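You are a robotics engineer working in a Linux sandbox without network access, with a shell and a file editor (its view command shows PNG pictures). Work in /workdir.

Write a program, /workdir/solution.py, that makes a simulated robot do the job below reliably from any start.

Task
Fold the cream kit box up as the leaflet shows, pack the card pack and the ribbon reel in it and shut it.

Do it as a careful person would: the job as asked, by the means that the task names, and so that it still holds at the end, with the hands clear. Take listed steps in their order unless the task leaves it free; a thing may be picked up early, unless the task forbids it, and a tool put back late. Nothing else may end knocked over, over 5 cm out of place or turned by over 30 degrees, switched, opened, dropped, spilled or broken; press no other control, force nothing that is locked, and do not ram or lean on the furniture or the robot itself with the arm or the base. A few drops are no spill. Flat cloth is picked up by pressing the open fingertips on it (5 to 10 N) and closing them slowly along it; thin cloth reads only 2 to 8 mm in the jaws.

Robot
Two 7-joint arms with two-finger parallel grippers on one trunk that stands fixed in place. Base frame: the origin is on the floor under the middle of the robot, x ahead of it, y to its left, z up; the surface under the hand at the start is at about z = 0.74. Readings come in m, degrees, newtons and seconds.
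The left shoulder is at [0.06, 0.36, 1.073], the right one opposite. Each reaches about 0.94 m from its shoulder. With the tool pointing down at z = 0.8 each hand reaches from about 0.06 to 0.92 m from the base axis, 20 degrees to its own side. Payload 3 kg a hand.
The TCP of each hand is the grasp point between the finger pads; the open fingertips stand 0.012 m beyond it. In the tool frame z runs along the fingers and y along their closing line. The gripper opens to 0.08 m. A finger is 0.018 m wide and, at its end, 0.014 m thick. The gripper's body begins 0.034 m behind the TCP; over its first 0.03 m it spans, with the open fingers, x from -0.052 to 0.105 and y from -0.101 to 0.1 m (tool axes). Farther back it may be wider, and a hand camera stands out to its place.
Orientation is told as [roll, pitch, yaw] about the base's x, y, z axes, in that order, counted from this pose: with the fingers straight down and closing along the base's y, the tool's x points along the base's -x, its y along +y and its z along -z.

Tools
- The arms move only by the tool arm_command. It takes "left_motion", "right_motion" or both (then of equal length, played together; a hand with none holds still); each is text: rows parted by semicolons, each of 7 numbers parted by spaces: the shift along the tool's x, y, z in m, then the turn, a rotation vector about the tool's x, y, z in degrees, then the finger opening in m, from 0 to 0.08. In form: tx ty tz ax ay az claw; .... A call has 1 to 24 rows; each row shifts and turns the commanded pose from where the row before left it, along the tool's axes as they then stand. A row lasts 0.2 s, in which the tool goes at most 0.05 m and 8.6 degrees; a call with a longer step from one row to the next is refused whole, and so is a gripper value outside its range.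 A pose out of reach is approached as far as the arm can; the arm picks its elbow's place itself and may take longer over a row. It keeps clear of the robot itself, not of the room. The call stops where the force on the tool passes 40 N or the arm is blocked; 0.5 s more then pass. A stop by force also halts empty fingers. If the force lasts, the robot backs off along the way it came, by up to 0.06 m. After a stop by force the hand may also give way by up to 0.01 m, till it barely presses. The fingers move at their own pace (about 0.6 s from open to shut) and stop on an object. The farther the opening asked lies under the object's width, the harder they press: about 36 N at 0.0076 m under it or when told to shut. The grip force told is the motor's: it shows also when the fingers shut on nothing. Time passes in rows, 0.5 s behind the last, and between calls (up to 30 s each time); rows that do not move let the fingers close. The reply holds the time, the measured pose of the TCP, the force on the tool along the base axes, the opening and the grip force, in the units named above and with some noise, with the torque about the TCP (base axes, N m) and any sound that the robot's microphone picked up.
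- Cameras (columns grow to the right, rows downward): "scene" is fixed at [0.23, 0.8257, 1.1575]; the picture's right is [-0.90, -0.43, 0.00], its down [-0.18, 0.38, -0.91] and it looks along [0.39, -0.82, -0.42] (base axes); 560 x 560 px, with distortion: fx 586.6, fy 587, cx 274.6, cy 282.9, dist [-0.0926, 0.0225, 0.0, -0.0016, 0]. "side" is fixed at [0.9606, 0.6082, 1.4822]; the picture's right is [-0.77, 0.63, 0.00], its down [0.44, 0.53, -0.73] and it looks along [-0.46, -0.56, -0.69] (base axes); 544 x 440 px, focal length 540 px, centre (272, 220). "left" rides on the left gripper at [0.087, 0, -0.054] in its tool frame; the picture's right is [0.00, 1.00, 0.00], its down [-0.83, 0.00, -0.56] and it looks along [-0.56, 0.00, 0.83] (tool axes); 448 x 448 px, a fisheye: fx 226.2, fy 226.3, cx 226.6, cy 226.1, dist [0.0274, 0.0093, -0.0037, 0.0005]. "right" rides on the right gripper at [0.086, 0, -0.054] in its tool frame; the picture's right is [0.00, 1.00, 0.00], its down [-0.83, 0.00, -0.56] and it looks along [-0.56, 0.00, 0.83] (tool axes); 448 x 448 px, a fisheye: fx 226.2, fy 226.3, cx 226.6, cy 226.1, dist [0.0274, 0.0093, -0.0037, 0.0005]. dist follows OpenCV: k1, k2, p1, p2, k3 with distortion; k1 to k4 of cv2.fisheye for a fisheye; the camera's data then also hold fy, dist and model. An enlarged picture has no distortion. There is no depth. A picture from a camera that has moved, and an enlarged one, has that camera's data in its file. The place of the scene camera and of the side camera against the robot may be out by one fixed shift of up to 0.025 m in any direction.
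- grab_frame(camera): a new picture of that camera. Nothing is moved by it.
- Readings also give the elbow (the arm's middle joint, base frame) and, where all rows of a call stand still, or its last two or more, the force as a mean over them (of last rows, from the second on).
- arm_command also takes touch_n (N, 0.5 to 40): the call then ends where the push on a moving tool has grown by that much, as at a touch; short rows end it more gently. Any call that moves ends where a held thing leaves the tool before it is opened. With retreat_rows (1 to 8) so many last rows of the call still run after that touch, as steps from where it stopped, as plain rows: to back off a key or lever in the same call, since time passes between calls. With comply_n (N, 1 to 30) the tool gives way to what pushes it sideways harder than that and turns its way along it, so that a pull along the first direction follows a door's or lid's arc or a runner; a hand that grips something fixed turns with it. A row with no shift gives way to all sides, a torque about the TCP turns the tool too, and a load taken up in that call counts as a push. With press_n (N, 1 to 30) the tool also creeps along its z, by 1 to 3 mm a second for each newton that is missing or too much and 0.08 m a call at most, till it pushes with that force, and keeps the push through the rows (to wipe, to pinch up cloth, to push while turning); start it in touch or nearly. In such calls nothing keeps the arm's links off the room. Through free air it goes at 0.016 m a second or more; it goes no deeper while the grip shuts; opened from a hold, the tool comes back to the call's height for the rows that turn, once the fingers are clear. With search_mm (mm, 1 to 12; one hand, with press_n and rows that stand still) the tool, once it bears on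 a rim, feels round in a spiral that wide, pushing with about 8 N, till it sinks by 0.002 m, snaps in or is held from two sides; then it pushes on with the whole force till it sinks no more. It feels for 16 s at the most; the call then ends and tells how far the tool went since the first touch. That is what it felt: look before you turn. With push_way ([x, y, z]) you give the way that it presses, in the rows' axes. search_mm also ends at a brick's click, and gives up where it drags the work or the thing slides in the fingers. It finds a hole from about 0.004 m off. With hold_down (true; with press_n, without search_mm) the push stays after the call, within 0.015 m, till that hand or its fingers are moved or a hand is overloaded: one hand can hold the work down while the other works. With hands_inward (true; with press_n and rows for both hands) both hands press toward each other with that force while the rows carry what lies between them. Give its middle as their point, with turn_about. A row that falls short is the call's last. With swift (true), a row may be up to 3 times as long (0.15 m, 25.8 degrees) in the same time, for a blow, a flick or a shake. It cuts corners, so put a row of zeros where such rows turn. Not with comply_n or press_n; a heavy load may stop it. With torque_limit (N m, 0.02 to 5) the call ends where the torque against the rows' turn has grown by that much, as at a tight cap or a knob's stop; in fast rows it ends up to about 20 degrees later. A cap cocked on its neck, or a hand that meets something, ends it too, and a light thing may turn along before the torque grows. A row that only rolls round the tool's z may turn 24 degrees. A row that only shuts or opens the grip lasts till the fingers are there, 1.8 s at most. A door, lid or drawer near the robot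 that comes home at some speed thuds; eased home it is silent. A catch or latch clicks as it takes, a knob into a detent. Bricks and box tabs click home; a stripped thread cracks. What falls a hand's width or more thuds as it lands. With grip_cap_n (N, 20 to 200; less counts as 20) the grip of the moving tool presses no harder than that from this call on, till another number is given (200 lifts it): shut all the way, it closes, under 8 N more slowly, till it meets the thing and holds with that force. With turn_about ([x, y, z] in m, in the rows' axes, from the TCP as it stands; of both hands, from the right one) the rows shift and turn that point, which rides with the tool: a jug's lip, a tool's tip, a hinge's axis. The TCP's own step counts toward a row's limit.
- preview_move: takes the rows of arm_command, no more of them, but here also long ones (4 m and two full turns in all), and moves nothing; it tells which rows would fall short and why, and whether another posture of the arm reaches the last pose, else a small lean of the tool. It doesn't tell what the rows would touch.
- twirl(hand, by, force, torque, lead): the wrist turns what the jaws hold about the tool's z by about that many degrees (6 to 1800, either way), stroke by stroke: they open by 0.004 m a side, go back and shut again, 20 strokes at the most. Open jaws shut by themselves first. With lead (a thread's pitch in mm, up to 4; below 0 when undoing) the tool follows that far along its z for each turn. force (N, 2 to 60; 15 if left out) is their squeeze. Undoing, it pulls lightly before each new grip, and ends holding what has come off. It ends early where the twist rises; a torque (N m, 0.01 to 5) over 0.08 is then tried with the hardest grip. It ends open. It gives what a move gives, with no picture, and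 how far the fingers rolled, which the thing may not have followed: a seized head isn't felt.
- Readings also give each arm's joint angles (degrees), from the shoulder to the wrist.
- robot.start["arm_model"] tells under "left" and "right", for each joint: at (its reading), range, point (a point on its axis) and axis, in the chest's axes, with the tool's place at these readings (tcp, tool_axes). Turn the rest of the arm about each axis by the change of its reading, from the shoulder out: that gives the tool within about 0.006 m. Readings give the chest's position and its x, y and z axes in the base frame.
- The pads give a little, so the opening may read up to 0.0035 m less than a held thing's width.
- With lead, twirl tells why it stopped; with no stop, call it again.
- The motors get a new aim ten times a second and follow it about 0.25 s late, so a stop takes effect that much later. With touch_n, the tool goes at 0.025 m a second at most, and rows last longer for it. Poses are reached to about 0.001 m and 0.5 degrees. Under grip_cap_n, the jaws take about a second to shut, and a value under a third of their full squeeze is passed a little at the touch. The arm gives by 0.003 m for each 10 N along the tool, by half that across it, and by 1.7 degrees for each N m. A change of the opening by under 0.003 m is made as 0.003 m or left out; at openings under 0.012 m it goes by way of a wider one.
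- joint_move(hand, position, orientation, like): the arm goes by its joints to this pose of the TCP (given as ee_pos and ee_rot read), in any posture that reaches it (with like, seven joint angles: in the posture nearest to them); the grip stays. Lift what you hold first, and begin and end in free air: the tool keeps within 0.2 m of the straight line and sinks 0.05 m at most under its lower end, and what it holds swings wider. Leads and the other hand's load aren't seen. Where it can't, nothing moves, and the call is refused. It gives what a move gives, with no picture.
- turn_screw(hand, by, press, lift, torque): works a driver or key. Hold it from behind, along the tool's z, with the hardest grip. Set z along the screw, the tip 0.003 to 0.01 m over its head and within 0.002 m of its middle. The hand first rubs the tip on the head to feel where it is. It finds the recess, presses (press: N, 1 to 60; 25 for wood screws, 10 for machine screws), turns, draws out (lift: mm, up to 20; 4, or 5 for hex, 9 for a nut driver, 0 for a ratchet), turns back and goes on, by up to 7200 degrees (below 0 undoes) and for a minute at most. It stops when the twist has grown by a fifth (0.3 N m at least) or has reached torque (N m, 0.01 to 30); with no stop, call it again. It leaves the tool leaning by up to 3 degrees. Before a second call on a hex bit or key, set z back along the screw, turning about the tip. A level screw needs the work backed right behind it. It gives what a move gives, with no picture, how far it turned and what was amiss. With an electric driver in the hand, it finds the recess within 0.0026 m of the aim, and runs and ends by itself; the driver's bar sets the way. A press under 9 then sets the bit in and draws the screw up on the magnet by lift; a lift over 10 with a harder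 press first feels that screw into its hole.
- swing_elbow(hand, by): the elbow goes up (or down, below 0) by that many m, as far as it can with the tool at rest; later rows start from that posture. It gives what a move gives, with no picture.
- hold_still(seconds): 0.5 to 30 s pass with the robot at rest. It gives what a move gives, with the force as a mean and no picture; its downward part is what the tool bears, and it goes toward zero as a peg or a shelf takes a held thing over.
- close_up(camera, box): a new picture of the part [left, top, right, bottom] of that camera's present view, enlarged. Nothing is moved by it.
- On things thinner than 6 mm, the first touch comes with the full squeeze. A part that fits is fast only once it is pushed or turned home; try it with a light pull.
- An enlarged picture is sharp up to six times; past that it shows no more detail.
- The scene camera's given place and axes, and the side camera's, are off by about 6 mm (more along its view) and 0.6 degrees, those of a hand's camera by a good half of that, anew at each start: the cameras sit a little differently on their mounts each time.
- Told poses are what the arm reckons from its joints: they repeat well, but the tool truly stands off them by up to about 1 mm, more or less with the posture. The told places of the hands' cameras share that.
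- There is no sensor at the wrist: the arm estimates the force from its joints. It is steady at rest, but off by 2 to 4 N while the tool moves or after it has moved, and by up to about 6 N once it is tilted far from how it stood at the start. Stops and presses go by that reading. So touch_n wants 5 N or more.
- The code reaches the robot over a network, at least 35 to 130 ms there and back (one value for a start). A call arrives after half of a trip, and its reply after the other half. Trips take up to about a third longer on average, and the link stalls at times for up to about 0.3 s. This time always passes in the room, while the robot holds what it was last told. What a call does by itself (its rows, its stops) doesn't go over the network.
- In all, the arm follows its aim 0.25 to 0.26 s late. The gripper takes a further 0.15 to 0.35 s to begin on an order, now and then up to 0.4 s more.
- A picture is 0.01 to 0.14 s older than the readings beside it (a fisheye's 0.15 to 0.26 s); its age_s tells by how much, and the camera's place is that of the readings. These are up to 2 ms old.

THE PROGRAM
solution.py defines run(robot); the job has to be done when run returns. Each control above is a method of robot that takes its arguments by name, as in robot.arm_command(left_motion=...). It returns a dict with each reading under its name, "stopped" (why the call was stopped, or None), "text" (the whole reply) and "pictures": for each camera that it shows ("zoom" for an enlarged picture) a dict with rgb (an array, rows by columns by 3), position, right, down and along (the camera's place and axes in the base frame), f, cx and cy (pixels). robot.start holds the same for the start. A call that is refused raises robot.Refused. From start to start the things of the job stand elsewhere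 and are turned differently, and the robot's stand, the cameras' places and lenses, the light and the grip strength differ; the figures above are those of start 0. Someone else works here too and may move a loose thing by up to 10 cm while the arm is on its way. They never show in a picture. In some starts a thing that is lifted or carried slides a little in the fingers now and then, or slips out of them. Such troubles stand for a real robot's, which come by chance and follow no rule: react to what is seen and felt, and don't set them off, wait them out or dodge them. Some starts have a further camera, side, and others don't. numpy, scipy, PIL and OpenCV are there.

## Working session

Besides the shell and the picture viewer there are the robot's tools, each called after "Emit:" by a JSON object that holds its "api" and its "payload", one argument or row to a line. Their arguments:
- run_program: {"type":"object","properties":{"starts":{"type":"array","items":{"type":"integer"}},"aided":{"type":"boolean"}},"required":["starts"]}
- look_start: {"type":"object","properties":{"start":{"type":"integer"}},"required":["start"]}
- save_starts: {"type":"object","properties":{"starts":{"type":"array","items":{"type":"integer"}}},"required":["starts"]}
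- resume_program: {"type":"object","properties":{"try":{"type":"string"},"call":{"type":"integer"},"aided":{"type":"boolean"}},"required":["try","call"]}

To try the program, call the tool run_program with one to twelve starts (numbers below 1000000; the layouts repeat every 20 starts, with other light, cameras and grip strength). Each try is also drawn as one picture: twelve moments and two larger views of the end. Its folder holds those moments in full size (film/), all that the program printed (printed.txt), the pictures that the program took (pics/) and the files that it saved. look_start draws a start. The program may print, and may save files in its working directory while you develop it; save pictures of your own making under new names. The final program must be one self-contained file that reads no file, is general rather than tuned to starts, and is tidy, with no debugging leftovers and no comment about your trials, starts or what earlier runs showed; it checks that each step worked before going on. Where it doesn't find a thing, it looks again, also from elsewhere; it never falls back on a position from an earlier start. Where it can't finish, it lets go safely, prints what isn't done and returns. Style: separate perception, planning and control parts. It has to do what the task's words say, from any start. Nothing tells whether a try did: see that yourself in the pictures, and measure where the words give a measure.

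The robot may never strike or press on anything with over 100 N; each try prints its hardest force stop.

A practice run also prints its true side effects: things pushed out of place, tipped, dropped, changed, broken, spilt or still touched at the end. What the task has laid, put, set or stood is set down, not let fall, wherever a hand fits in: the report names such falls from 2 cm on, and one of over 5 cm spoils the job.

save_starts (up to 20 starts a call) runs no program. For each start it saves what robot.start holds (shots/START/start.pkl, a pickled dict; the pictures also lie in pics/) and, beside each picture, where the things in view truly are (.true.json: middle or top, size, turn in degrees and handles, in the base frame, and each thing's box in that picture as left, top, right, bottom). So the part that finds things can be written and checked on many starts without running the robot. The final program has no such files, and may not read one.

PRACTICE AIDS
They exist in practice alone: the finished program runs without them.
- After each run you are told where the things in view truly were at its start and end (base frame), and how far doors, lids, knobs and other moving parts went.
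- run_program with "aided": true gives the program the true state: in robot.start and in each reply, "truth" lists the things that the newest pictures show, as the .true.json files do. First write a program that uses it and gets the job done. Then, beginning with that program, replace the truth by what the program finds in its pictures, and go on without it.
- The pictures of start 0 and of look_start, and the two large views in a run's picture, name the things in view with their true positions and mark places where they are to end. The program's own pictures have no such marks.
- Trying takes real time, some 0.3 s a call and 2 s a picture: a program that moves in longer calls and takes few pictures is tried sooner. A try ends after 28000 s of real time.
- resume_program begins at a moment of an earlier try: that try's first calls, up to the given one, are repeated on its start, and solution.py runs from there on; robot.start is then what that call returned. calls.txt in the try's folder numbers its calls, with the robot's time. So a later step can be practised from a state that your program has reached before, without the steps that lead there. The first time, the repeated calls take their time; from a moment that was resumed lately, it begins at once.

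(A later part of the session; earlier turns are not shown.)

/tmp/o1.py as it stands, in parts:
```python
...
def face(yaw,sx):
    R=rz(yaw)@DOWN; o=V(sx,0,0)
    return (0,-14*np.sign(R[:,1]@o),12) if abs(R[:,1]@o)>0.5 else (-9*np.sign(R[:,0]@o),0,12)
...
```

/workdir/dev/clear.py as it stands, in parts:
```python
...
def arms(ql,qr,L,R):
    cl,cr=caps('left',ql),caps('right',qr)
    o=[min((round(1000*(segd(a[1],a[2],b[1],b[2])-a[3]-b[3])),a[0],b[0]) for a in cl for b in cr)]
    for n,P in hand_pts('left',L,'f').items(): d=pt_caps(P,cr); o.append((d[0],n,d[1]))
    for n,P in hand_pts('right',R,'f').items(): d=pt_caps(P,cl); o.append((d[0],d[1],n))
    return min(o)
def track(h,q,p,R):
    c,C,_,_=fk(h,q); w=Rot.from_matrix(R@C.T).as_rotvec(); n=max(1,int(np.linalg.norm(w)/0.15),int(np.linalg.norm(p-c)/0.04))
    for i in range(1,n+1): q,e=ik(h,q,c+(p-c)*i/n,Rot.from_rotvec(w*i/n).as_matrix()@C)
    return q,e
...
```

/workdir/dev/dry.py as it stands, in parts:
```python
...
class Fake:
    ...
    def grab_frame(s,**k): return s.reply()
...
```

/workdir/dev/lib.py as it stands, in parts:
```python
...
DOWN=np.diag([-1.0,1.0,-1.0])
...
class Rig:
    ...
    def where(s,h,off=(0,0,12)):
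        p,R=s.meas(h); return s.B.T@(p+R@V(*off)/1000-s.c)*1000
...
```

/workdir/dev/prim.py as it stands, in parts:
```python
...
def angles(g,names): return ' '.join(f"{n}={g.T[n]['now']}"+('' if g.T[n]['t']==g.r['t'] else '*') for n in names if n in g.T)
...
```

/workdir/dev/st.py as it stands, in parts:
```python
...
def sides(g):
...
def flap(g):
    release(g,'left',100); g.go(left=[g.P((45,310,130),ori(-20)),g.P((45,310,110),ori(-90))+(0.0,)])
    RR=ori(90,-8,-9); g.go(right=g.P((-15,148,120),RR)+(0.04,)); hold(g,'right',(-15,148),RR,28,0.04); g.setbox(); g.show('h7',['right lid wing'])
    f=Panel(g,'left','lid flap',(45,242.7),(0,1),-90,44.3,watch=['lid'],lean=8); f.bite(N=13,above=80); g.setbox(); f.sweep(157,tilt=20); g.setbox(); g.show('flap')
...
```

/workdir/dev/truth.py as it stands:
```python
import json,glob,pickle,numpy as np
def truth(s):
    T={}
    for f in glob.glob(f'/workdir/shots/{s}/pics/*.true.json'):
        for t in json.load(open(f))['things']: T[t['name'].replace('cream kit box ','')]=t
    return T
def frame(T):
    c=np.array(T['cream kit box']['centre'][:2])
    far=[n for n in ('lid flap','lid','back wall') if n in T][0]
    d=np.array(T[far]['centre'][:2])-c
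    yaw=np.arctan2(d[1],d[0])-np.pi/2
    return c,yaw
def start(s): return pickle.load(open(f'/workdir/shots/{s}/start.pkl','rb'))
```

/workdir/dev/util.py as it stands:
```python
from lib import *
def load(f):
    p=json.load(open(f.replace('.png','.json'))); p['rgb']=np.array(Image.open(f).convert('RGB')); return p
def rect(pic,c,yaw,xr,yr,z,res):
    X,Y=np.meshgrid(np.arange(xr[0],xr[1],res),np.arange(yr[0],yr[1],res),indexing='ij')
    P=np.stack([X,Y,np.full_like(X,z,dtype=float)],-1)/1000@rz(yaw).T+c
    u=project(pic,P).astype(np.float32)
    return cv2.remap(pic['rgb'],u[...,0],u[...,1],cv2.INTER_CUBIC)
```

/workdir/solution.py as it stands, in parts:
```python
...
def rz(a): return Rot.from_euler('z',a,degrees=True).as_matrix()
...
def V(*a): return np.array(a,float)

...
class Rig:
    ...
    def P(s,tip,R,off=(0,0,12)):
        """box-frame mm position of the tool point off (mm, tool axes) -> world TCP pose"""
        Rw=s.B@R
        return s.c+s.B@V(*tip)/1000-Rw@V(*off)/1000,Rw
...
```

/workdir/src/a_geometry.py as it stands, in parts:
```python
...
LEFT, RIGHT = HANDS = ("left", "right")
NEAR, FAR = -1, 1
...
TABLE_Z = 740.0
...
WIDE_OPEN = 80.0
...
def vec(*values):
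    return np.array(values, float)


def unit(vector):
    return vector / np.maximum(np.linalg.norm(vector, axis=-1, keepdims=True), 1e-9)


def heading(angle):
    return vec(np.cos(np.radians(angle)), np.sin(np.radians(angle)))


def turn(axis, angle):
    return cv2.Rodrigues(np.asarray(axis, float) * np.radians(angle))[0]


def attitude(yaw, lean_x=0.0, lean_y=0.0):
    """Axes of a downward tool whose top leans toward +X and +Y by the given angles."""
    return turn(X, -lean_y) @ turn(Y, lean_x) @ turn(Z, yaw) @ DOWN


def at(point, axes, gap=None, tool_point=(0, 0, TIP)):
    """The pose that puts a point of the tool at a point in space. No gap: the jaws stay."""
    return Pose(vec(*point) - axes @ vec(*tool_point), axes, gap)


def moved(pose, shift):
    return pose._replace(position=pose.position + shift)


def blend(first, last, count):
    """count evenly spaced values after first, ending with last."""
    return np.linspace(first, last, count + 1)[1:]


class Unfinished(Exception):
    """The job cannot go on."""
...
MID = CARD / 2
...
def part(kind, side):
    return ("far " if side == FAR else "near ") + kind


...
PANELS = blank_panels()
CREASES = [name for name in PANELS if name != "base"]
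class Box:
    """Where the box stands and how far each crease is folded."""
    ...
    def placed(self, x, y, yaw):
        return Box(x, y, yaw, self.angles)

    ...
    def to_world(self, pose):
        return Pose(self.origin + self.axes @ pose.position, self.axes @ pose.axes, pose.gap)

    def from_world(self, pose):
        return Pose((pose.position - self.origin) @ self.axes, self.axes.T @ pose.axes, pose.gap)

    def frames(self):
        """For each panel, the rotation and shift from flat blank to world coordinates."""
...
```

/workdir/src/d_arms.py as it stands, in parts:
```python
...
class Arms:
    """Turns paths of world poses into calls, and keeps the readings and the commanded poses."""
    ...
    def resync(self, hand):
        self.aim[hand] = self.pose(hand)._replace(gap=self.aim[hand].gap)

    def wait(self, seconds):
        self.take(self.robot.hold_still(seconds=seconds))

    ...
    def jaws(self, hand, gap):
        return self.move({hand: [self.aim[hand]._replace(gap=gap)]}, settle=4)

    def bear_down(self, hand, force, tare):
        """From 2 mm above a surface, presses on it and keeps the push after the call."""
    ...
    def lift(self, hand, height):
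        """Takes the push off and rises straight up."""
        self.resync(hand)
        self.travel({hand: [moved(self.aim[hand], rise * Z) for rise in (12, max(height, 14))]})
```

```bash
cd /workdir/src
cat > c_planning.py <<'E'

# ======================================================================================
# Planning: where the blank is to lie, and the hands' paths in the box frame
# ======================================================================================

EASY_PLACE = vec(485, 90, 0)
EASY_SPREAD = vec(40, 50, 8)


def outline_points(spacing=12.0):
    """Points along all panel borders of the flat blank."""
    points = []
    for panel in PANELS.values():
        for first, last in zip(panel.outline, np.roll(panel.outline, -1, axis=0)):
            points.append(blend(first, last, 1 + int(np.linalg.norm(last - first) / spacing)))
    return np.vstack(points)


def on_table(places, points):
    """World x, y of box-frame points, for each place (x, y, yaw) of the box."""
    places = np.atleast_2d(places)
    cos, sin = heading(places[:, 2])[:, :, None]
    return np.stack([places[:, :1] + cos * points[:, 0] - sin * points[:, 1],
                     places[:, 1:2] + sin * points[:, 0] + cos * points[:, 1]], axis=-1)


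def choose_place(table):
    """The place nearest to the arms' easiest one with room for the blank and the fingers."""
    across, along = np.linspace(-85, 85, 12), np.linspace(-60, 230, 20)
    needed = np.vstack([outline_points(),
                        np.c_[across, np.full(12, INNER_END - 28)],
                        np.c_[across, np.full(12, FLAP_HINGE + FLAP + 22)],
                        np.c_[np.where(along < 100, HALF_X + WALL, WING_HINGE + WING) + 27, along]])
    borne = np.c_[np.full(8, -HALF_X - 15), np.linspace(-120, 240, 8)]
    grid = np.meshgrid(np.arange(400, 640, 8), np.arange(20, 200, 8), np.arange(-16, 17, 4))
    places = np.stack(grid, axis=-1).reshape(-1, 3).astype(float)
    crowding = np.maximum(6 - table.room(on_table(places, needed)), 0).max(axis=1)
    overhang = np.maximum(table.near_edge - on_table(places, borne)[..., 0], 0).max(axis=1)
    cost = (((places - EASY_PLACE) / EASY_SPREAD) ** 2).sum(axis=1) + crowding + overhang
    return places[np.argmin(cost)]


def slide_route(table, start, goal):
    """Places from start to goal, turning early, evenly or late, whichever leaves most room."""
    count = int(max(np.linalg.norm((goal - start)[:2]) + 5.2 * abs(goal[2] - start[2]), 5) / 5)
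    share = blend(0, 1, count)
    routes = [start + (goal - start) * np.c_[share ** power, share ** power, share ** (1 / power)]
              for power in (1.0, 1.6, 1 / 1.6)]
    return max(routes, key=lambda route: min(table.room(on_table(route, outline_points())).min(), 10))


def straddle(corner, edges, slack=2.0, reach=30.0):
    """Open fingers across a corner of the flat blank, one beside each of the two edges."""
    edges = unit(np.array(edges, float))
    outward = -unit(edges.sum(axis=0))
    beside = [vec(*corner) + reach * edge + slack * unit(outward - edge * (outward @ edge)) for edge in edges]
    centre = np.mean(beside, axis=0) + HALF_WIDTH * outward
    yaw = np.degrees(np.arctan2(-outward[1], -outward[0]))
    return at((*centre, 0), attitude(yaw), float(np.linalg.norm(beside[0] - beside[1])))


def cage(side):
    """Both hands astride opposite corners of the blank, the right hand on the given side."""
    return {RIGHT: straddle((side * 81, INNER_END - TAB), [(side * 0.053, 1), (-side, 0)], reach=33),
            LEFT: straddle((-side * 65.3, FLAP_HINGE + FLAP), [(-side * 0.264, -1), (side, 0)], reach=25)}


def survey_views():
    """Poses from which the hand cameras look straight down on the table."""
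    return {LEFT: Pose(vec(490, 270, TABLE_Z + 225), attitude(0, 34), WIDE_OPEN),
            RIGHT: Pose(vec(490, -130, TABLE_Z + 225), attitude(0, 34), WIDE_OPEN)}


def calibration_views(box):
    """Pairs of poses from which the hand cameras see the blank from different sides."""
    middle = vec(np.clip(box.x - 20, 450, 560), box.y, TABLE_Z + 170)
    return [{LEFT: Pose(middle + 170 * Y, attitude(-90), None), RIGHT: Pose(middle - 130 * Y, attitude(90), None)},
            {LEFT: Pose(middle + 200 * Y, attitude(-180), None), RIGHT: Pose(middle - 100 * Y, attitude(180), None)}]


class Spot(namedtuple("Spot", "hand point axes gap force")):
    """A place where a hand presses on the box to hold it down."""

    def pose(self, height):
        lowest = HALF_WIDTH * abs(self.axes[2, 0]) + (self.gap / 2 + THICKNESS) * abs(self.axes[2, 1])
        return at(vec(*self.point) + (lowest + height) * Z, self.axes, self.gap)


ON_BASE = Spot(LEFT, (0, 40, CARD), attitude(90, 0, 37), WIDE_OPEN, 30)
ON_LID = Spot(LEFT, (0, 155, CARD), attitude(90, 0, 37), WIDE_OPEN, 30)
ON_LID_ROOT = Spot(LEFT, (0, 145, CARD), attitude(90, 0, 30), WIDE_OPEN, 30)
ON_FRONT_WALL = Spot(RIGHT, (0, -108, CARD), attitude(90, 0, -17), WIDE_OPEN, 25)
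BESIDE_WING = {FAR: Spot(RIGHT, (-55, 149, CARD), attitude(59, -19, -16), 58, 28),
               NEAR: Spot(LEFT, (50, 228, CARD), attitude(36, 24, 35), 30, 28)}
BESIDE_FLAP = Spot(RIGHT, (-15, 148, CARD), attitude(90, -8, -9), 40, 28)
ON_FRONT_CORNER = Spot(RIGHT, (-107, -68, RIM + 0.5), attitude(90, 0, -20), WIDE_OPEN, 25)


class LyingPanel:
    """Paths of closed fingers at a panel that lies on the table.

    Points are (u, z) in the upright plane across the crease: u outward from it, z up.
    """

    def __init__(self, hand, name, crease, length, yaw, lean=0.0, sweep_tilt=0.0):
        self.hand, self.name, self.length, self.sweep_tilt = hand, name, length, sweep_tilt
        self.crease, self.outward = vec(*crease, 0), PANELS[name].outward
        self.axes = turn(self.outward, lean) @ attitude(yaw)
        along_x, along_y, _ = np.round(self.outward @ self.axes)
        self.face = vec(-HALF_WIDTH * along_x, -THICKNESS * along_y, TIP)
        self.drop = (THICKNESS if along_x else HALF_WIDTH) * abs(heading(lean)[1])

    def pose(self, u, z, tilt=-2.0):
        axes = turn(np.cross(Z, self.outward), tilt) @ self.axes
        return at(self.crease + u * self.outward + (z + self.drop) * Z, axes, 0.0, self.face)

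    def above(self, z):
        return self.pose(self.length + 7, z)

    def point_of(self, pose):
        point = pose.position + pose.axes @ self.face - self.crease
        return vec(point @ self.outward, point[2] - self.drop)

    def in_plane(self, vector):
        return vec(vector @ self.outward, vector[2])

    @staticmethod
    def underside(angle, radius):
        return vec(0, MID) + radius * heading(angle) + MID * heading(angle - 90)

    def sweep(self, top):
        """Paths that get under the raised edge and fold the panel to top, and that back off."""
        def poses(points):
            return [self.pose(u, z, self.sweep_tilt) for u, z in points]

        radius, floor = self.length - 11, 4 + 2 * HALF_WIDTH * heading(self.sweep_tilt)[1]
        lifting = [np.maximum(self.underside(angle, self.length) - (0, max(0, 10 - angle / 10)), (0, floor - 1))
                   for angle in range(14, 61, 4)]
        upright = [(0.28 * self.length, radius), (MID, radius)]
        over = [self.underside(angle, radius) for angle in blend(90, top, 7)]
        back = [self.underside(angle, radius) for angle in blend(top, 90, 5)]
        return (poses([(self.length + 7, 15), (self.length + 5, floor)]),
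                poses(lifting + upright + over),
                poses(back + [(self.length - 10, radius), (self.length - 10, 90)]))


FRONT_EDGE = LyingPanel(RIGHT, "wall top", (0, -121), 56.5, 0)
SIDE_EDGES = {FAR: LyingPanel(RIGHT, "far side", (HALF_X, -45), WALL, 0, 12),
              NEAR: LyingPanel(RIGHT, "near side", (-HALF_X, -30), WALL, 90)}
SIDE_FACES = {FAR: LyingPanel(RIGHT, "far side", (HALF_X, 20), WALL, 0, 12),
              NEAR: LyingPanel(RIGHT, "near side", (-HALF_X, 30), WALL, 90)}
WINGS = {FAR: LyingPanel(LEFT, "far wing", (WING_HINGE, 207), WING, 0, -11, 15),
         NEAR: LyingPanel(RIGHT, "near wing", (-WING_HINGE, 187), WING, 180, -10, 14)}
FLAP_EDGE = LyingPanel(LEFT, "flap", (45, FLAP_HINGE), FLAP, -90, 8)


def ear_pose(side, end, angle, height=15.0, back=0.0):
    """Closed fingers against the outer face of an ear of a standing side; end is its sign of Y."""
    cos, sin = heading(angle)
    along, inward = vec(-side * sin, end * cos, 0), vec(-side * cos, -end * sin, 0)
    slant = turn(Y, 4 * side)
    axes = slant @ turn(np.cross(inward, Z), 4) @ attitude(np.degrees(np.arctan2(inward[1], inward[0])))
    point = vec(side * HALF_X, end * EAR_HINGE, MID) + slant @ (40 * along - (MID + back) * inward + height * Z)
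    return at(point, axes, 0.0, (-HALF_WIDTH, 0, TIP))


def nudge_pose(side, x, z):
    """Closed fingers outside a standing side, their back at x."""
    axes = attitude(-90)
    return at((side * x, 40, z), axes, 0.0, (0, -THICKNESS * side * np.sign(axes[0, 1]), TIP))


def inner_wall_point(wall, top, inner, distance):
    """(Y, z) on the inner wall's outer face, at the given creases, so far from its crease."""
    def along(angle):
        return heading(180 - angle)

    total = wall + top + inner
    return (vec(-HALF_Y, MID) + WALL * along(wall) + WALL_TOP * along(wall + top)
            + distance * along(total) + MID * along(total - 90))


def through(keys, pose, count=5):
    """Poses along straight lines between key values of the arguments of pose."""
    return [pose(*values) for first, last in zip(keys, keys[1:]) for values in blend(first, last, count)]


SCOOP_X = -52.0


def scoop_pose(y, z, lean):
    return at((SCOOP_X, y, z), attitude(0, 0, -lean), WIDE_OPEN, (0, -WIDE_OPEN / 2, TIP))


def scoop_paths():
    """One open finger gets under the inner wall and stands the front wall up; then it backs off."""
    def pose(wall, top, inner, distance, lean):
        y, z = inner_wall_point(wall, top, inner, distance)
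        return scoop_pose(y, max(z, 11), lean)

    up = [(0, 0, 15, 38, 38), (0, 8, 30, 18, 38), (14, 12, 32, 17, 38), (35, 12, 32, 17, 38),
          (62, 12, 32, 18, 34), (86, 14, 32, 20, 25)]
    return ([scoop_pose(-195, 13, 38), scoop_pose(-165, 11, 38)], through(up, pose),
            through([up[-1], (35, 10, 22, 20, 25)], pose) + [scoop_pose(-150, 130, 25)])


ROLL_GAP = 34.0


def roll_path():
    """The back of one finger pushes the inner wall over the front wall and down into the tray."""
    def pose(wall, top, inner, distance, lean):
        return at((0, *inner_wall_point(wall, top, inner, distance)), attitude(0, 0, -lean), ROLL_GAP,
                  (0, ROLL_GAP / 2 + THICKNESS, TIP))

    keys = [(30, 5, 15, 36, 30), (30, 5, 15, 44, 30), (60, 9, 33, 44, 30), (84, 11, 40, 43, 24), (86, 18, 62, 39, 10)]
    return [pose(*keys[0])] + through(keys[1:], pose)


def astride_front(y, z, gap):
    """Fingers on both sides of the front wall, the outer one's pad at y."""
    return at((0, y, z), DOWN, gap, (0, -gap / 2, TIP))


def lid_point(wall, lid, distance, outside=MID):
    """(Y, z) on the lid, so far from its crease and so far outside its middle plane."""
    return (vec(HALF_Y, MID) + WALL * heading(wall) + distance * heading(wall + lid)
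            + outside * heading(wall + lid - 90))


def wing_grip_pose(wall, lid, stretch=0.0, height=26.0):
    """Fingers round the far wing, as the back wall and the lid rise."""
    return at((83, *lid_point(wall, lid, 75 + stretch, -height)), attitude(-90, 0, 20 - wall - lid))


def behind_lid_pose(wall, lid, distance, lean):
    """Closed fingers against the lid's outer face."""
    point = lid_point(wall, lid, distance)
    if wall + lid + lean < 90:
        point = lid_point(wall, lid, LID) - (LID - distance) * heading(90 - lean)
    return at((0, *point), attitude(-90, 0, lean), 0.0, (-HALF_WIDTH, 0, TIP))


def bar_on_rim_pose(height):
    """The gripper's body across both sides of the tray, the closed fingers inside it."""
    cos, sin = heading(28)
    return at((0, 3, RIM - 46 * cos + 18 * sin + height), attitude(90, 0, -28), 0.0)


CUP_X, CUP_GAP = 45.0, 68.0


def cup_pose(wall, lid, depth, slant):
    """Open fingers astride the flap's crease: one on the lid, depth from the crease, one on the flap."""
    return at((CUP_X, *lid_point(wall, lid, LID - depth)), attitude(0, 0, 180 - wall - lid - slant),
              CUP_GAP, (0, CUP_GAP / 2, TIP))


def cup_for(flap, distance):
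    """The depth and slant at which the cup holds the flap at an angle, so far from its crease."""
    contact = distance * heading(-flap) + MID * heading(90 - flap)
    slant = np.degrees(np.arcsin((MID - contact[1]) / CUP_GAP))
    return CUP_GAP * heading(slant)[0] - contact[0], slant


def closing_paths():
    """The cup folds the flap under the lid, lowers it into the tray, and presses the lid home."""
    fold = [(38, 1, -25, 90), (39, 1, 16, 90), (54, 1, 18, 80), (73, 4, 20, 62), (90, 17, 20, 38), (90, 30, 24, 24),
            (90, 35, *cup_for(58, 27)), (90, 41, *cup_for(82, 30)), (90, 48, *cup_for(107, 33))]
    enter = [fold[-1], (90, 56, *cup_for(108, 33)), (90, 63, *cup_for(108, 33)), (90, 70, *cup_for(107, 33)),
             (90, 74, *cup_for(105, 26)), (90, 78, *cup_for(102, 18)), (90, 79, 55, 10), (90, 84, 55, 6)]
    home = [enter[-1], (90, 88, 45, 6), (90, 90.5, 45, 6)]
    return [cup_pose(*fold[0])] + through(fold, cup_pose), through(enter, cup_pose), through(home, cup_pose)


GRIP_HEIGHT = 7.0
SEATS = {"card pack": ((24, 3.5), 90), "ribbon reel": ((-42, 3.5), 0)}


def seat_pose(name, height):
    """The hand with a thing's bottom at this height over its place in the tray."""
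    place, yaw = SEATS[name]
    return at((*place, CARD + GRIP_HEIGHT + height), attitude(yaw))

E
cat > e_job.py <<'E'

# ======================================================================================
# Control: the job, step by step
# ======================================================================================


class Packer:
    def __init__(self, robot):
        self.arms = Arms(robot)
        self.eyes = Eyes(robot, self.arms)
        self.box = None
        self.table = None
        self.pressing = set()

    # ---- moves in the box frame

    def move(self, hand, path, **options):
        return self.arms.move({hand: [self.box.to_world(pose) for pose in path]}, **options)

    def travel(self, hand, *path, step=40.0):
        return self.arms.travel({hand: [self.box.to_world(pose) for pose in path]}, step)

    def force(self, hand):
        return self.arms.force(hand) @ self.box.axes

    def look(self, expected=None):
        self.box = self.eyes.track(self.box, expected or {})

    def angle(self, name):
        return self.box.angles[name]

    def hold(self, spot):
        self.travel(spot.hand, spot.pose(15))
        self.move(spot.hand, [spot.pose(2)], step=7, settle=2)
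        self.arms.bear_down(spot.hand, spot.force, self.arms.force(spot.hand))
        self.pressing.add(spot.hand)

    def release(self, hand, height):
        self.arms.lift(hand, height)
        self.pressing.discard(hand)

    # ---- skills

    def bite(self, panel, push, stops=(8, 17, 30, 50)):
        """Raises a flat panel: the fingers push on its cut edge and carry it up by friction."""
        hand, length = panel.hand, panel.length

        def go(points, **options):
            self.move(hand, [panel.pose(*point) for point in points], settle=2, **options)
            return panel.point_of(self.box.from_world(self.arms.pose(hand))), panel.in_plane(self.force(hand))

        self.travel(hand, panel.above(10))
        _, tare = go([(length + 7, 10)])
        aim = vec(length - 4, -1)
        point, force = go([(length + 6, -0.5), aim], step=4)
        for _ in range(3):
            missing = push - (force - tare)[0]
            if missing < 2:
                break
            aim[0] -= min(0.36 * missing, 4)
            point, force = go([aim])
        offset = vec(point[0] - length, aim[1])
        squeeze, angle = point[0] - aim[0], 0
        for stop in stops:
            point, force = go([offset + panel.underside(a, length) - squeeze * heading(a) * (1, 0.8)
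                               for a in blend(angle, stop, 4)])
            wanted = push * (1 - max(0, stop - 20) / 90)
            squeeze += np.clip(0.3 * (wanted - (force - tare) @ heading(stop)), -2.5, 2.5)
            angle = stop
        self.move(hand, [panel.above(point[1] + 4)], step=10)
        self.travel(hand, panel.above(80))

    def sweep(self, panel, top, dwell=10):
        """Folds a raised panel past its place and lets the crease set."""
        down, over, back = panel.sweep(top)
        self.travel(panel.hand, *down[:1], step=20)
        self.move(panel.hand, down[1:] + over, step=10, settle=2)
        self.arms.wait(dwell)
        self.travel(panel.hand, *back, step=20)

    def fold_ear(self, hand, side, end, top=147):
        self.travel(hand, ear_pose(side, end, 0, 75, 28))
        self.travel(hand, ear_pose(side, end, 0, 18, 28), step=20)
        self.move(hand, [ear_pose(side, end, 0, 15, back) for back in (20, 12, 6, 0)]
                  + [ear_pose(side, end, angle) for angle in blend(0, top, 19)], settle=2)
        self.arms.wait(8)
        self.travel(hand, *[ear_pose(side, end, angle) for angle in blend(top, 45, 7)], ear_pose(side, end, 45, 85))
        self.look({part("back ear" if end > 0 else "front ear", side): 90})

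    def nudge_side(self, side):
        self.travel(LEFT, nudge_pose(side, 108, 90))
        self.move(LEFT, [nudge_pose(side, 108, 42), nudge_pose(side, HALF_X, 42)], step=20, settle=2)
        self.travel(LEFT, nudge_pose(side, 104, 42), nudge_pose(side, 104, 90), step=20)

    # ---- the steps

    def survey(self):
        self.arms.travel(survey_views())
        self.box = self.eyes.find_blank()
        for views in calibration_views(self.box):
            self.arms.travel(views)
            self.eyes.add_views()
        self.box, self.table = self.eyes.calibrate(self.box)

    def slide_blank(self, goal):
        """Slides the flat blank, caged loosely by the fingers at two opposite corners."""
        corners = cage(NEAR if self.box.yaw > 0 else FAR)

        def poses(box, heights):
            return {hand: box.to_world(moved(corners[hand], heights[hand] * Z)) for hand in HANDS}

        def level(height):
            return {hand: [pose] for hand, pose in poses(self.box, dict.fromkeys(HANDS, height)).items()}

        self.arms.travel(level(150))
        self.arms.travel(level(60))
        self.look()
        self.arms.travel(level(8))
        self.arms.move(level(-2), step=5, settle=2)
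        heights = {hand: self.arms.pose(hand).position[2] + 1 - TIP - TABLE_Z for hand in HANDS}
        route = slide_route(self.table, vec(self.box.x, self.box.y, self.box.yaw), goal)
        for first in range(0, len(route), 12):
            stretch = [poses(self.box.placed(*place), heights) for place in route[first:first + 12]]
            if first == 0:
                self.arms.travel({hand: [pose] for hand, pose in poses(self.box, heights).items()})
            self.arms.travel({hand: [step[hand] for step in stretch] for hand in HANDS})
        self.box = self.box.placed(*goal)
        self.arms.travel(level(110))
        self.look()

    def place_blank(self):
        goal = choose_place(self.table)
        for _ in range(4):
            if np.all(np.abs(vec(self.box.x, self.box.y, self.box.yaw) - goal) < (7, 7, 3)):
                return
            self.slide_blank(goal)
        raise Unfinished("the blank could not be slid to where it can be folded")

    def raise_sides(self):
        self.arms.travel({LEFT: [self.box.to_world(at((0, 140, 120), ON_BASE.axes, WIDE_OPEN))],
                          RIGHT: [self.box.to_world(at((0, -200, 130), DOWN, 0.0))]})
        self.look()
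        self.hold(ON_BASE)
        self.travel(RIGHT, FRONT_EDGE.above(70))
        self.look()
        self.bite(FRONT_EDGE, 15, (10, 22, 36, 55, 72))
        self.look({"wall top": 10, "inner wall": 20})
        for side in (FAR, NEAR):
            panel = SIDE_EDGES[side]
            aside = at((side * 160, -120, 90), panel.axes)
            self.travel(RIGHT, at((0, -150, 90), panel.axes), aside, panel.above(60))
            self.bite(panel, 13)
            self.travel(RIGHT, aside)
            self.look({panel.name: 20})
        self.release(LEFT, 20)
        self.hold(ON_LID)
        for side in (NEAR, FAR):
            panel = SIDE_FACES[side]
            self.travel(RIGHT, at((side * 60, -20, 100), panel.axes), panel.above(80))
            self.look()
            self.sweep(panel, 153)
            self.look({panel.name: 90})

    def fold_ears(self):
        for side in (FAR, NEAR):
            self.travel(RIGHT, at((0, -110, 100), attitude(90)))
            self.fold_ear(RIGHT, side, -1)
        self.travel(RIGHT, at((0, -108, 100), attitude(90), WIDE_OPEN))
        self.hold(ON_FRONT_WALL)
        self.release(LEFT, 100)
        self.travel(LEFT, at((0, 160, 110), DOWN, 0.0))
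        self.look()
        for side in (NEAR, FAR):
            self.travel(LEFT, at((0, 110, 100), attitude(-90)))
            self.fold_ear(LEFT, side, 1)
            if side == NEAR and self.angle("near side") < 86:
                self.nudge_side(side)

    def raise_front_wall(self):
        axes = attitude(90, 0, 31)
        self.travel(LEFT, at((40, 110, 110), DOWN), at((86, 60, 110), attitude(90, 0, 20), 50))
        self.travel(LEFT, at((HALF_X + 15, 35, 106), axes), at((HALF_X + 15, 35, 38), axes))
        self.move(LEFT, [at((HALF_X, 35, 38), axes)], settle=2)
        tare = self.arms.force(LEFT)
        self.arms.jaws(LEFT, 0.0)
        self.arms.resync(LEFT)
        self.arms.bear_down(LEFT, 25, tare)
        self.pressing.add(LEFT)
        self.release(RIGHT, 70)
        self.travel(RIGHT, scoop_pose(-195, 70, 38))
        self.look()
        under, up, back = scoop_paths()
        self.move(RIGHT, under, step=20)
        self.move(RIGHT, up, settle=2)
        self.arms.wait(6)
        self.travel(RIGHT, *back)
        self.look({"front wall": 40})

    def lock_front_wall(self):
        self.arms.resync(LEFT)
        self.arms.jaws(LEFT, 40.0)
        self.release(LEFT, 70)
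        self.travel(LEFT, ON_LID_ROOT.pose(95))
        self.hold(ON_LID_ROOT)
        self.travel(RIGHT, at((0, -185, 125), attitude(0, 0, -30), ROLL_GAP))
        self.look()
        path = roll_path()
        self.travel(RIGHT, path[0])
        self.move(RIGHT, path[1:], settle=2)
        self.move(RIGHT, [astride_front(-70, z, ROLL_GAP) for z in (60, 19)], step=6, settle=2)
        for gap in (26, 18, 12):
            self.move(RIGHT, [astride_front(-70, 19, gap)], settle=4)
        self.move(RIGHT, [astride_front(-68.5, 17, 8.4)], settle=5)
        self.arms.heard = ""
        for z in (10, 5, 1, -2):
            while not self.move(RIGHT, [astride_front(-68.5, z, 8.4)], step=2, settle=2):
                pass
            if self.force(RIGHT)[2] > 26 or self.arms.heard:
                break
        self.arms.wait(5)
        self.arms.jaws(RIGHT, 30.0)
        self.arms.lift(RIGHT, 80)
        self.look({"front wall": 90, "wall top": 79, "inner wall": 100})

    def fold_wings(self):
        self.release(LEFT, 100)
        self.travel(LEFT, at((120, 260, 130), DOWN, 0.0))
        self.travel(RIGHT, at((-30, -40, 170), attitude(30), 58), BESIDE_WING[FAR].pose(120))
        self.hold(BESIDE_WING[FAR])
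        self.fold_wing(FAR)
        self.travel(LEFT, at((110, 270, 130), attitude(36), 30))
        self.release(RIGHT, 90)
        self.travel(RIGHT, at((-120, 150, 120), attitude(120), 0.0), at((-140, 187, 100), attitude(180)))
        self.travel(LEFT, BESIDE_WING[NEAR].pose(95))
        self.hold(BESIDE_WING[NEAR])
        self.fold_wing(NEAR)

    def fold_wing(self, side):
        panel = WINGS[side]
        self.travel(panel.hand, panel.above(70))
        self.look()
        self.bite(panel, 10)
        self.look({panel.name: 20})
        self.sweep(panel, 151)
        self.look({panel.name: 88})

    def crease_flap(self):
        self.release(LEFT, 100)
        self.travel(LEFT, at((45, 310, 130), attitude(-20)), at((45, 310, 110), attitude(-90), 0.0))
        self.travel(RIGHT, BESIDE_FLAP.pose(110))
        self.hold(BESIDE_FLAP)
        self.travel(LEFT, FLAP_EDGE.above(80))
        self.look()
        self.bite(FLAP_EDGE, 13)
        self.look({"flap": 20})
        self.sweep(FLAP_EDGE, 103, dwell=4)
        self.look({"flap": 58})

    def raise_back_wall(self):
        self.release(RIGHT, 110)
        self.travel(RIGHT, at((0, 0, 130), attitude(90, 0, -10), 0.0), bar_on_rim_pose(85))
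        self.travel(RIGHT, bar_on_rim_pose(12))
        tare = self.arms.force(RIGHT)
        self.move(RIGHT, [bar_on_rim_pose(-8)], touch_n=6)
        self.arms.resync(RIGHT)
        self.arms.bear_down(RIGHT, 25, tare)
        self.pressing.add(RIGHT)
        self.travel(LEFT, wing_grip_pose(0, 0, height=90)._replace(gap=30.0))
        self.look()
        self.travel(LEFT, wing_grip_pose(0, 0))
        self.arms.jaws(LEFT, 0.0)
        self.move(LEFT, [wing_grip_pose(wall, min(4, 0.4 * wall), min(0.5, wall / 10)) for wall in blend(0, 48, 20)],
                  settle=2)
        self.arms.wait(5)
        self.move(LEFT, [wing_grip_pose(wall, 1) for wall in blend(48, 19, 7)], settle=2)
        self.arms.jaws(LEFT, 30.0)
        self.arms.resync(LEFT)
        self.travel(LEFT, wing_grip_pose(19, 1, height=90))
        self.travel(LEFT, at((60, 290, 150), attitude(-90, 0, 10), 0.0), at((0, 290, 130), attitude(-90, 0, 25)))
        self.look({"back wall": 19})
        up = [(19, 0, 103, 35), (30, 2, 105, 45), (45, 3, 107, 45), (60, 4, 100, 38), (75, 4, 95, 28), (90, 6, 90, 18)]
        self.travel(LEFT, at((0, 260, 40), attitude(-90, 0, 35)))
        self.move(LEFT, [behind_lid_pose(*up[0])] + through(up, behind_lid_pose), step=10, settle=2)
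        self.arms.wait(8)
        self.travel(LEFT, *through([up[-1], (60, 4, 95, 38), (38, 2, 103, 48)], behind_lid_pose),
                    at((0, 260, 100), attitude(-90, 0, 48)))
        self.release(RIGHT, 110)
        self.look({"back wall": 44})

    def pack(self, name):
        thing = self.eyes.find_thing(name)
        axes = attitude(thing.yaw)
        grip = at((*thing.position[:2], thing.bottom + GRIP_HEIGHT), axes, WIDE_OPEN)
        self.arms.travel({RIGHT: [moved(grip, 100 * Z)]})
        self.arms.travel({RIGHT: [grip]})
        self.arms.jaws(RIGHT, thing.width - 8)
        self.arms.travel({RIGHT: [moved(self.arms.aim[RIGHT], 75 * Z)]})
        self.travel(RIGHT, seat_pose(name, 80))
        self.travel(RIGHT, seat_pose(name, 10))
        self.move(RIGHT, [seat_pose(name, -3)], touch_n=5)
        self.arms.resync(RIGHT)
        self.arms.jaws(RIGHT, thing.width + 8)
        self.arms.lift(RIGHT, 100)
        self.look()

    def shut_lid(self):
        self.arms.travel({RIGHT: [self.box.to_world(ON_FRONT_CORNER.pose(50))],
                          LEFT: [self.box.to_world(at((CUP_X, 250, 170), attitude(0, 0, 48), CUP_GAP))]})
        self.look()
        self.hold(ON_FRONT_CORNER)
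        self.look()
        fold, enter, home = closing_paths()
        self.travel(LEFT, fold[0])
        self.move(LEFT, fold[1:], settle=2)
        self.move(LEFT, enter, settle=2)
        self.arms.resync(RIGHT)
        start = self.arms.aim[RIGHT]
        self.arms.travel({RIGHT: [moved(start, 10 * Z), moved(start, self.box.axes @ vec(0, -50, 14))]}, step=10)
        self.pressing.discard(RIGHT)
        self.travel(RIGHT, at((-50, -170, 130), attitude(90)))
        self.move(LEFT, home, settle=2)
        self.arms.wait(10)
        self.arms.lift(LEFT, 100)
        self.arms.wait(10)
        self.look({"back wall": 90, "lid": 90, "flap": 88})

    def steps(self):
        return [("find the box", self.survey),
                ("slide the blank within reach", self.place_blank),
                ("raise the sides", self.raise_sides),
                ("fold the ears in", self.fold_ears),
                ("raise the front wall", self.raise_front_wall),
                ("roll the front wall in and lock its tabs", self.lock_front_wall),
                ("fold the wings", self.fold_wings),
                ("crease the flap", self.crease_flap),
                ("raise the back wall", self.raise_back_wall),
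                ("pack the card pack", lambda: self.pack("card pack")),
                ("pack the ribbon reel", lambda: self.pack("ribbon reel")),
                ("shut the lid", self.shut_lid)]


def run(robot):
    packer = Packer(robot)
    for _, step in packer.steps():
        step()
E
sed -i 's/self.arms.travel(survey_views())/self.arms.travel({hand: [pose] for hand, pose in survey_views().items()})/; s/self.arms.travel(views)/self.arms.travel({hand: [pose] for hand, pose in views.items()})/' e_job.py
python3 - <<'E'
import json,glob
for f in sorted(glob.glob('/workdir/shots/0/pics/*side.true.json')):
    for t in json.load(open(f))['things']:
        if any(w in t['name'] for w in ('leaflet','board','pack','reel','flap','inner','top')) or t['name']=='cream kit box': print(t)
E
```

```text
{'name': 'cream kit box', 'centre': [0.623, 0.159, 0.741], 'size': [0.173, 0.133, 0.003], 'yaw': 29.0, 'tilt': 0, 'foot_top_z': [0.74, 0.743], 'box': [198, 260, 312, 363]}
{'name': 'card pack', 'centre': [0.593, -0.164, 0.756], 'size': [0.055, 0.09, 0.016], 'yaw': -85.0, 'tilt': 0, 'foot_top_z': [0.748, 0.764], 'box': [143, 176, 196, 215]}
{'name': 'ribbon reel', 'centre': [0.723, -0.16, 0.756], 'size': [0.052, 0.052, 0.016], 'yaw': -88.0, 'tilt': 0, 'foot_top_z': [0.748, 0.764], 'box': [97, 212, 126, 237]}
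{'name': 'goods board', 'centre': [0.663, -0.162, 0.744], 'size': [0.12, 0.3, 0.008], 'yaw': -88.0, 'tilt': 0, 'foot_top_z': [0.74, 0.748], 'box': [54, 169, 220, 271]}
{'name': 'cream kit box lid flap', 'centre': [0.494, 0.39, 0.741], 'handles': [[0.486, 0.403, 0.741]], 'moves': 'turns', 'axis': [0.87, 0.49, 0.0], 'pivot': [0.504, 0.37, 0.741], 'now': 0.0, 'shut_open': [90.0, 0.0], 'box': [393, 314, 440, 399]}
{'name': 'leaflet', 'centre': [0.901, 0.15, 0.873], 'size': [0.42, 0.193, 0.265], 'yaw': -81.0, 'tilt': 0, 'foot_top_z': [0.74, 1.005], 'box': [0, 257, 248, 440]}
```

```bash
cd /workdir/src
python3 - <<'E'
import sys; sys.path.insert(0,'/workdir/dev')
from util import *
import truth as TR, collections
acc=collections.defaultdict(list)
for s in range(20):
    T=TR.truth(s); c,y=TR.frame(T)
    for n,t in T.items():
        if 'pivot' in t: acc[n].append(rz(np.degrees(y)).T@(V(*t['pivot'])-V(*c,0.74))*1000)
for n,v in acc.items(): print(n,len(v),np.mean(v,0))
E
cat > x_hook.py <<'E'

# ---------------------------------------------------------------- practice hook
import json, pickle, traceback
np.set_printoptions(precision=1, suppress=True, linewidth=200)
def log(*a):
    with open('log.txt','a') as f: print(*a,file=f)
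TRUE_NAMES={'front wall':'front wall','wall top':'wall top','inner wall':'inner wall','back wall':'back wall','lid':'lid','flap':'lid flap'}
for _s,_w in ((NEAR,'left'),(FAR,'right')):
    TRUE_NAMES.update({part('side',_s):_w+' side',part('front ear',_s):_w+' front ear',part('back ear',_s):_w+' back ear',part('wing',_s):_w+' lid wing'})
SHORT={n:''.join(w[0] for w in n.split()) for n in CREASES}; SHORT.update({'front wall':'FW','wall top':'WT','inner wall':'IW','back wall':'BW','lid':'L','flap':'F'})
class Rec:
    def __init__(s,robot,n=0):
        s.robot=robot; s.start=robot.start; s.n=n; s.T={}; s.calls=[]; s.note(robot.start); s.last=robot.start; s.Refused=robot.Refused
    def note(s,r):
        for t in r.get('truth',[]): s.T[t['name'].replace('cream kit box ','')]=dict(t,n=s.n)
    def __getattr__(s,name):
        def call(**kw):
            r=getattr(s.robot,name)(**kw); s.n+=1; s.note(r)
            if 'left_ee_pos' in r: s.last=r
            s.calls.append((s.n,name,kw,{k:v for k,v in r.items() if k not in ('pictures','truth','text')},{k:t.get('now') for k,t in s.T.items() if 'now' in t and t['n']==s.n},s.T.get('cream kit box')))
            extra=[l for l in r.get('text','').split('\n') if l.strip() and not l.startswith(('t:','left_','right_','chest','left joints','right joints','stops so far'))]
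            if extra and name not in ('grab_frame','close_up') and 'touch_n' not in kw: log(f'   #{s.n} !',' / '.join(extra)[-160:])
            return r
        return call
    def true_box(s,old=None,fresh=3):
        T=s.T
        if 'cream kit box' not in T: return None
        b=T['cream kit box']; ang={n:(T[t]['now'] if t in T else 0.0) for n,t in TRUE_NAMES.items()}
        box=Box(b['centre'][0]*1000,b['centre'][1]*1000,b['yaw'],ang)
        use=[n for n in ('front wall','back wall','lid','flap','near side','far side','wall top') if TRUE_NAMES[n] in T and T[TRUE_NAMES[n]]['n']==b['n']]
        F=box.frames(); A=np.array([box.origin]+[F[n][0]@(PANELS[n].hinge+MID*Z)+F[n][1] for n in use])[:,:2]
        B=np.array([b['centre']]+[T[TRUE_NAMES[n]]['pivot'] for n in use])[:,:2]*1000
        a,c=A-A.mean(0),B-B.mean(0); d=np.degrees(np.arctan2((a[:,0]*c[:,1]-a[:,1]*c[:,0]).sum(),(a*c).sum()+1e4))
        o=B.mean(0)+turn(Z,d)[:2,:2]@(A[0]-A.mean(0))
        return Box(o[0],o[1],box.yaw+d,ang)
def brief(box,old=None):
    return f"({box.x:.1f},{box.y:.1f},{box.yaw:.1f}) "+' '.join(f'{SHORT[n]}={a:.0f}' for n,a in box.angles.items() if abs(a-(old.angles[n] if old else 0))>1.5)
def practise(robot,cls,first=None,last=None,n=0,prepare=None):
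    global REC,P
    REC=Rec(robot,n); P=cls(REC)
    for name in ('hold','bite','sweep','nudge_side','fold_ear'):
        def wrap(name=name,f=getattr(P,name)):
            def g(*a,**k):
                o=f(*a,**k); r=REC.last; b=REC.true_box()
                if name=='hold': log(f"  #{REC.n} hold {a[0].hand} F{P.force(a[0].hand)}")
                return o
            return g
        setattr(P,name,wrap())
    if prepare: prepare(P)
    names=[s[0] for s in P.steps()]; i0=[i for i,s in enumerate(names) if first in s][0] if first else 0; i1=[i for i,s in enumerate(names) if last in s][0] if last else len(names)
    try:
        for what,step in P.steps()[i0:i1+1]:
            log(f'== #{REC.n} t={REC.last["t"]:.0f} {what}'); step()
        log(f'== #{REC.n} end',brief(REC.true_box()) if REC.true_box() else '')
    except Exception as e:
        log(f'FAIL #{REC.n}',repr(e)[:200],[f'{f.name}:{f.lineno}' for f in traceback.extract_tb(e.__traceback__)[1:]],'\n  ',brief(REC.true_box()) if REC.true_box() else '','\n  ',REC.last['left_joint angles'],REC.last['right_joint angles'],REC.last['left_ft_force'],REC.last['right_ft_force'])
        REC.grab_frame(camera='scene')
    pickle.dump(REC.calls,open('rec.pkl','wb'))
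E
cat > y_truth.py <<'E'
Thing=namedtuple('Thing','position yaw bottom width')
class TrueTable:
    def __init__(s,T,box):
        s.rects=[]; s.near_edge=box.x-250
        if 'goods board' in T: t=T['goods board']; s.rects.append((vec(*t['centre'][:2])*1000,t['yaw'],vec(60,150)))
        if 'leaflet' in T: t=T['leaflet']; s.rects.append((vec(*t['centre'][:2])*1000,t['yaw'],vec(210,96.5)))
    def room(s,p):
        out=np.full(p.shape[:-1],99.0)
        for c,yaw,h in s.rects:
            q=np.abs((p-c)@turn(Z,yaw)[:2,:2])-h
            out=np.minimum(out,np.linalg.norm(np.maximum(q,0),axis=-1)+np.minimum(q.max(-1),0))
        return out
class Eyes:
    def __init__(s,robot,arms): s.robot,s.arms=robot,arms; s.old=None
    def shoot(s,tag,prior=None,expected=None):
        for h in HANDS:
            if not PICTURES: break
            s.robot.grab_frame(camera=h)
        b=s.robot.true_box()
        with open('looks.jsonl','a') as f:
            print(json.dumps(dict(tag=tag,n=s.robot.n,box=[b.x,b.y,b.yaw],angles=b.angles,expected=expected,tilt=s.robot.T['cream kit box']['tilt'],stale=[n for n,t in TRUE_NAMES.items() if s.robot.T.get(t,{'n':0})['n']<s.robot.n-2],
                prior=prior and [prior.x,prior.y,prior.yaw,prior.angles],things={k:s.robot.T.get(k) for k in ('card pack','ribbon reel','goods board','leaflet')},
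                hands={h:[list(s.arms.pose(h).position),s.arms.pose(h).axes.tolist(),s.arms.pose(h).gap] for h in HANDS})),file=f)
        log(f'  #{s.robot.n} {tag} {brief(b,s.old)}',f"tilt{s.robot.T['cream kit box']['tilt']}" if s.robot.T['cream kit box']['tilt'] else ''); s.old=b
        return b
    def find_blank(s): return s.shoot('survey')
    def add_views(s): s.shoot('calib')
    def calibrate(s,box):
        b=s.robot.true_box(); t=TrueTable(s.robot.T,b); log('  goal',choose_place(t),len(t.rects)); return b,t
    def track(s,box,expected): return s.shoot('look',box,expected)
    def find_thing(s,name):
        t=s.robot.T[name]; p=vec(*t['centre'])*1000
        s.arms.travel({RIGHT:[at((p[0],p[1],TABLE_Z+130),attitude(0),WIDE_OPEN)]}); s.shoot('thing')
        t=s.robot.T[name]; p=vec(*t['centre'])*1000
        return Thing(p,(t['yaw']+180)%180-90,p[2]-8,55 if name=='card pack' else 52)
PICTURES=True
E
cat > /workdir/dev/build.sh <<'E'
#!/bin/bash
# build.sh truth|see|final ["run body"]
cd /workdir/src
case $1 in
 truth) cat a_geometry.py c_planning.py d_arms.py e_job.py x_hook.py y_truth.py > ../solution.py;;
 see) cat a_geometry.py b_perception.py c_planning.py d_arms.py e_job.py x_hook.py y_see.py > ../solution.py;;
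 final) cat a_geometry.py b_perception.py c_planning.py d_arms.py e_job.py > ../solution.py; exit;;
esac
printf '%s\n' "${3:-}" "def run(robot):" "    ${2:-practise(robot,Packer)}" >> ../solution.py
E
chmod +x /workdir/dev/build.sh; /workdir/dev/build.sh truth; cd ..; python3 -c "exec(open('solution.py').read())"
```

```text
right lid wing 18 [ 82.  181.4   1. ]
right back ear 19 [113.8  63.3   1. ]
back wall 20 [-0.  66.7  1. ]
lid 20 [ -0.  119.6   1. ]
right side 20 [86.6  0.   1. ]
lid flap 12 [ -0.2 242.7   1. ]
left lid wing 16 [-81.9 181.4   1. ]
left back ear 17 [-113.7   63.3    1. ]
right front ear 11 [113.7 -63.1   1. ]
left side 14 [-86.4   0.    1. ]
front wall 15 [  0.  -66.6   1. ]
inner wall 11 [   0.2 -126.5    1. ]
wall top 10 [  -0.1 -119.5    1. ]
left front ear 7 [-113.8  -63.2    1. ]
```

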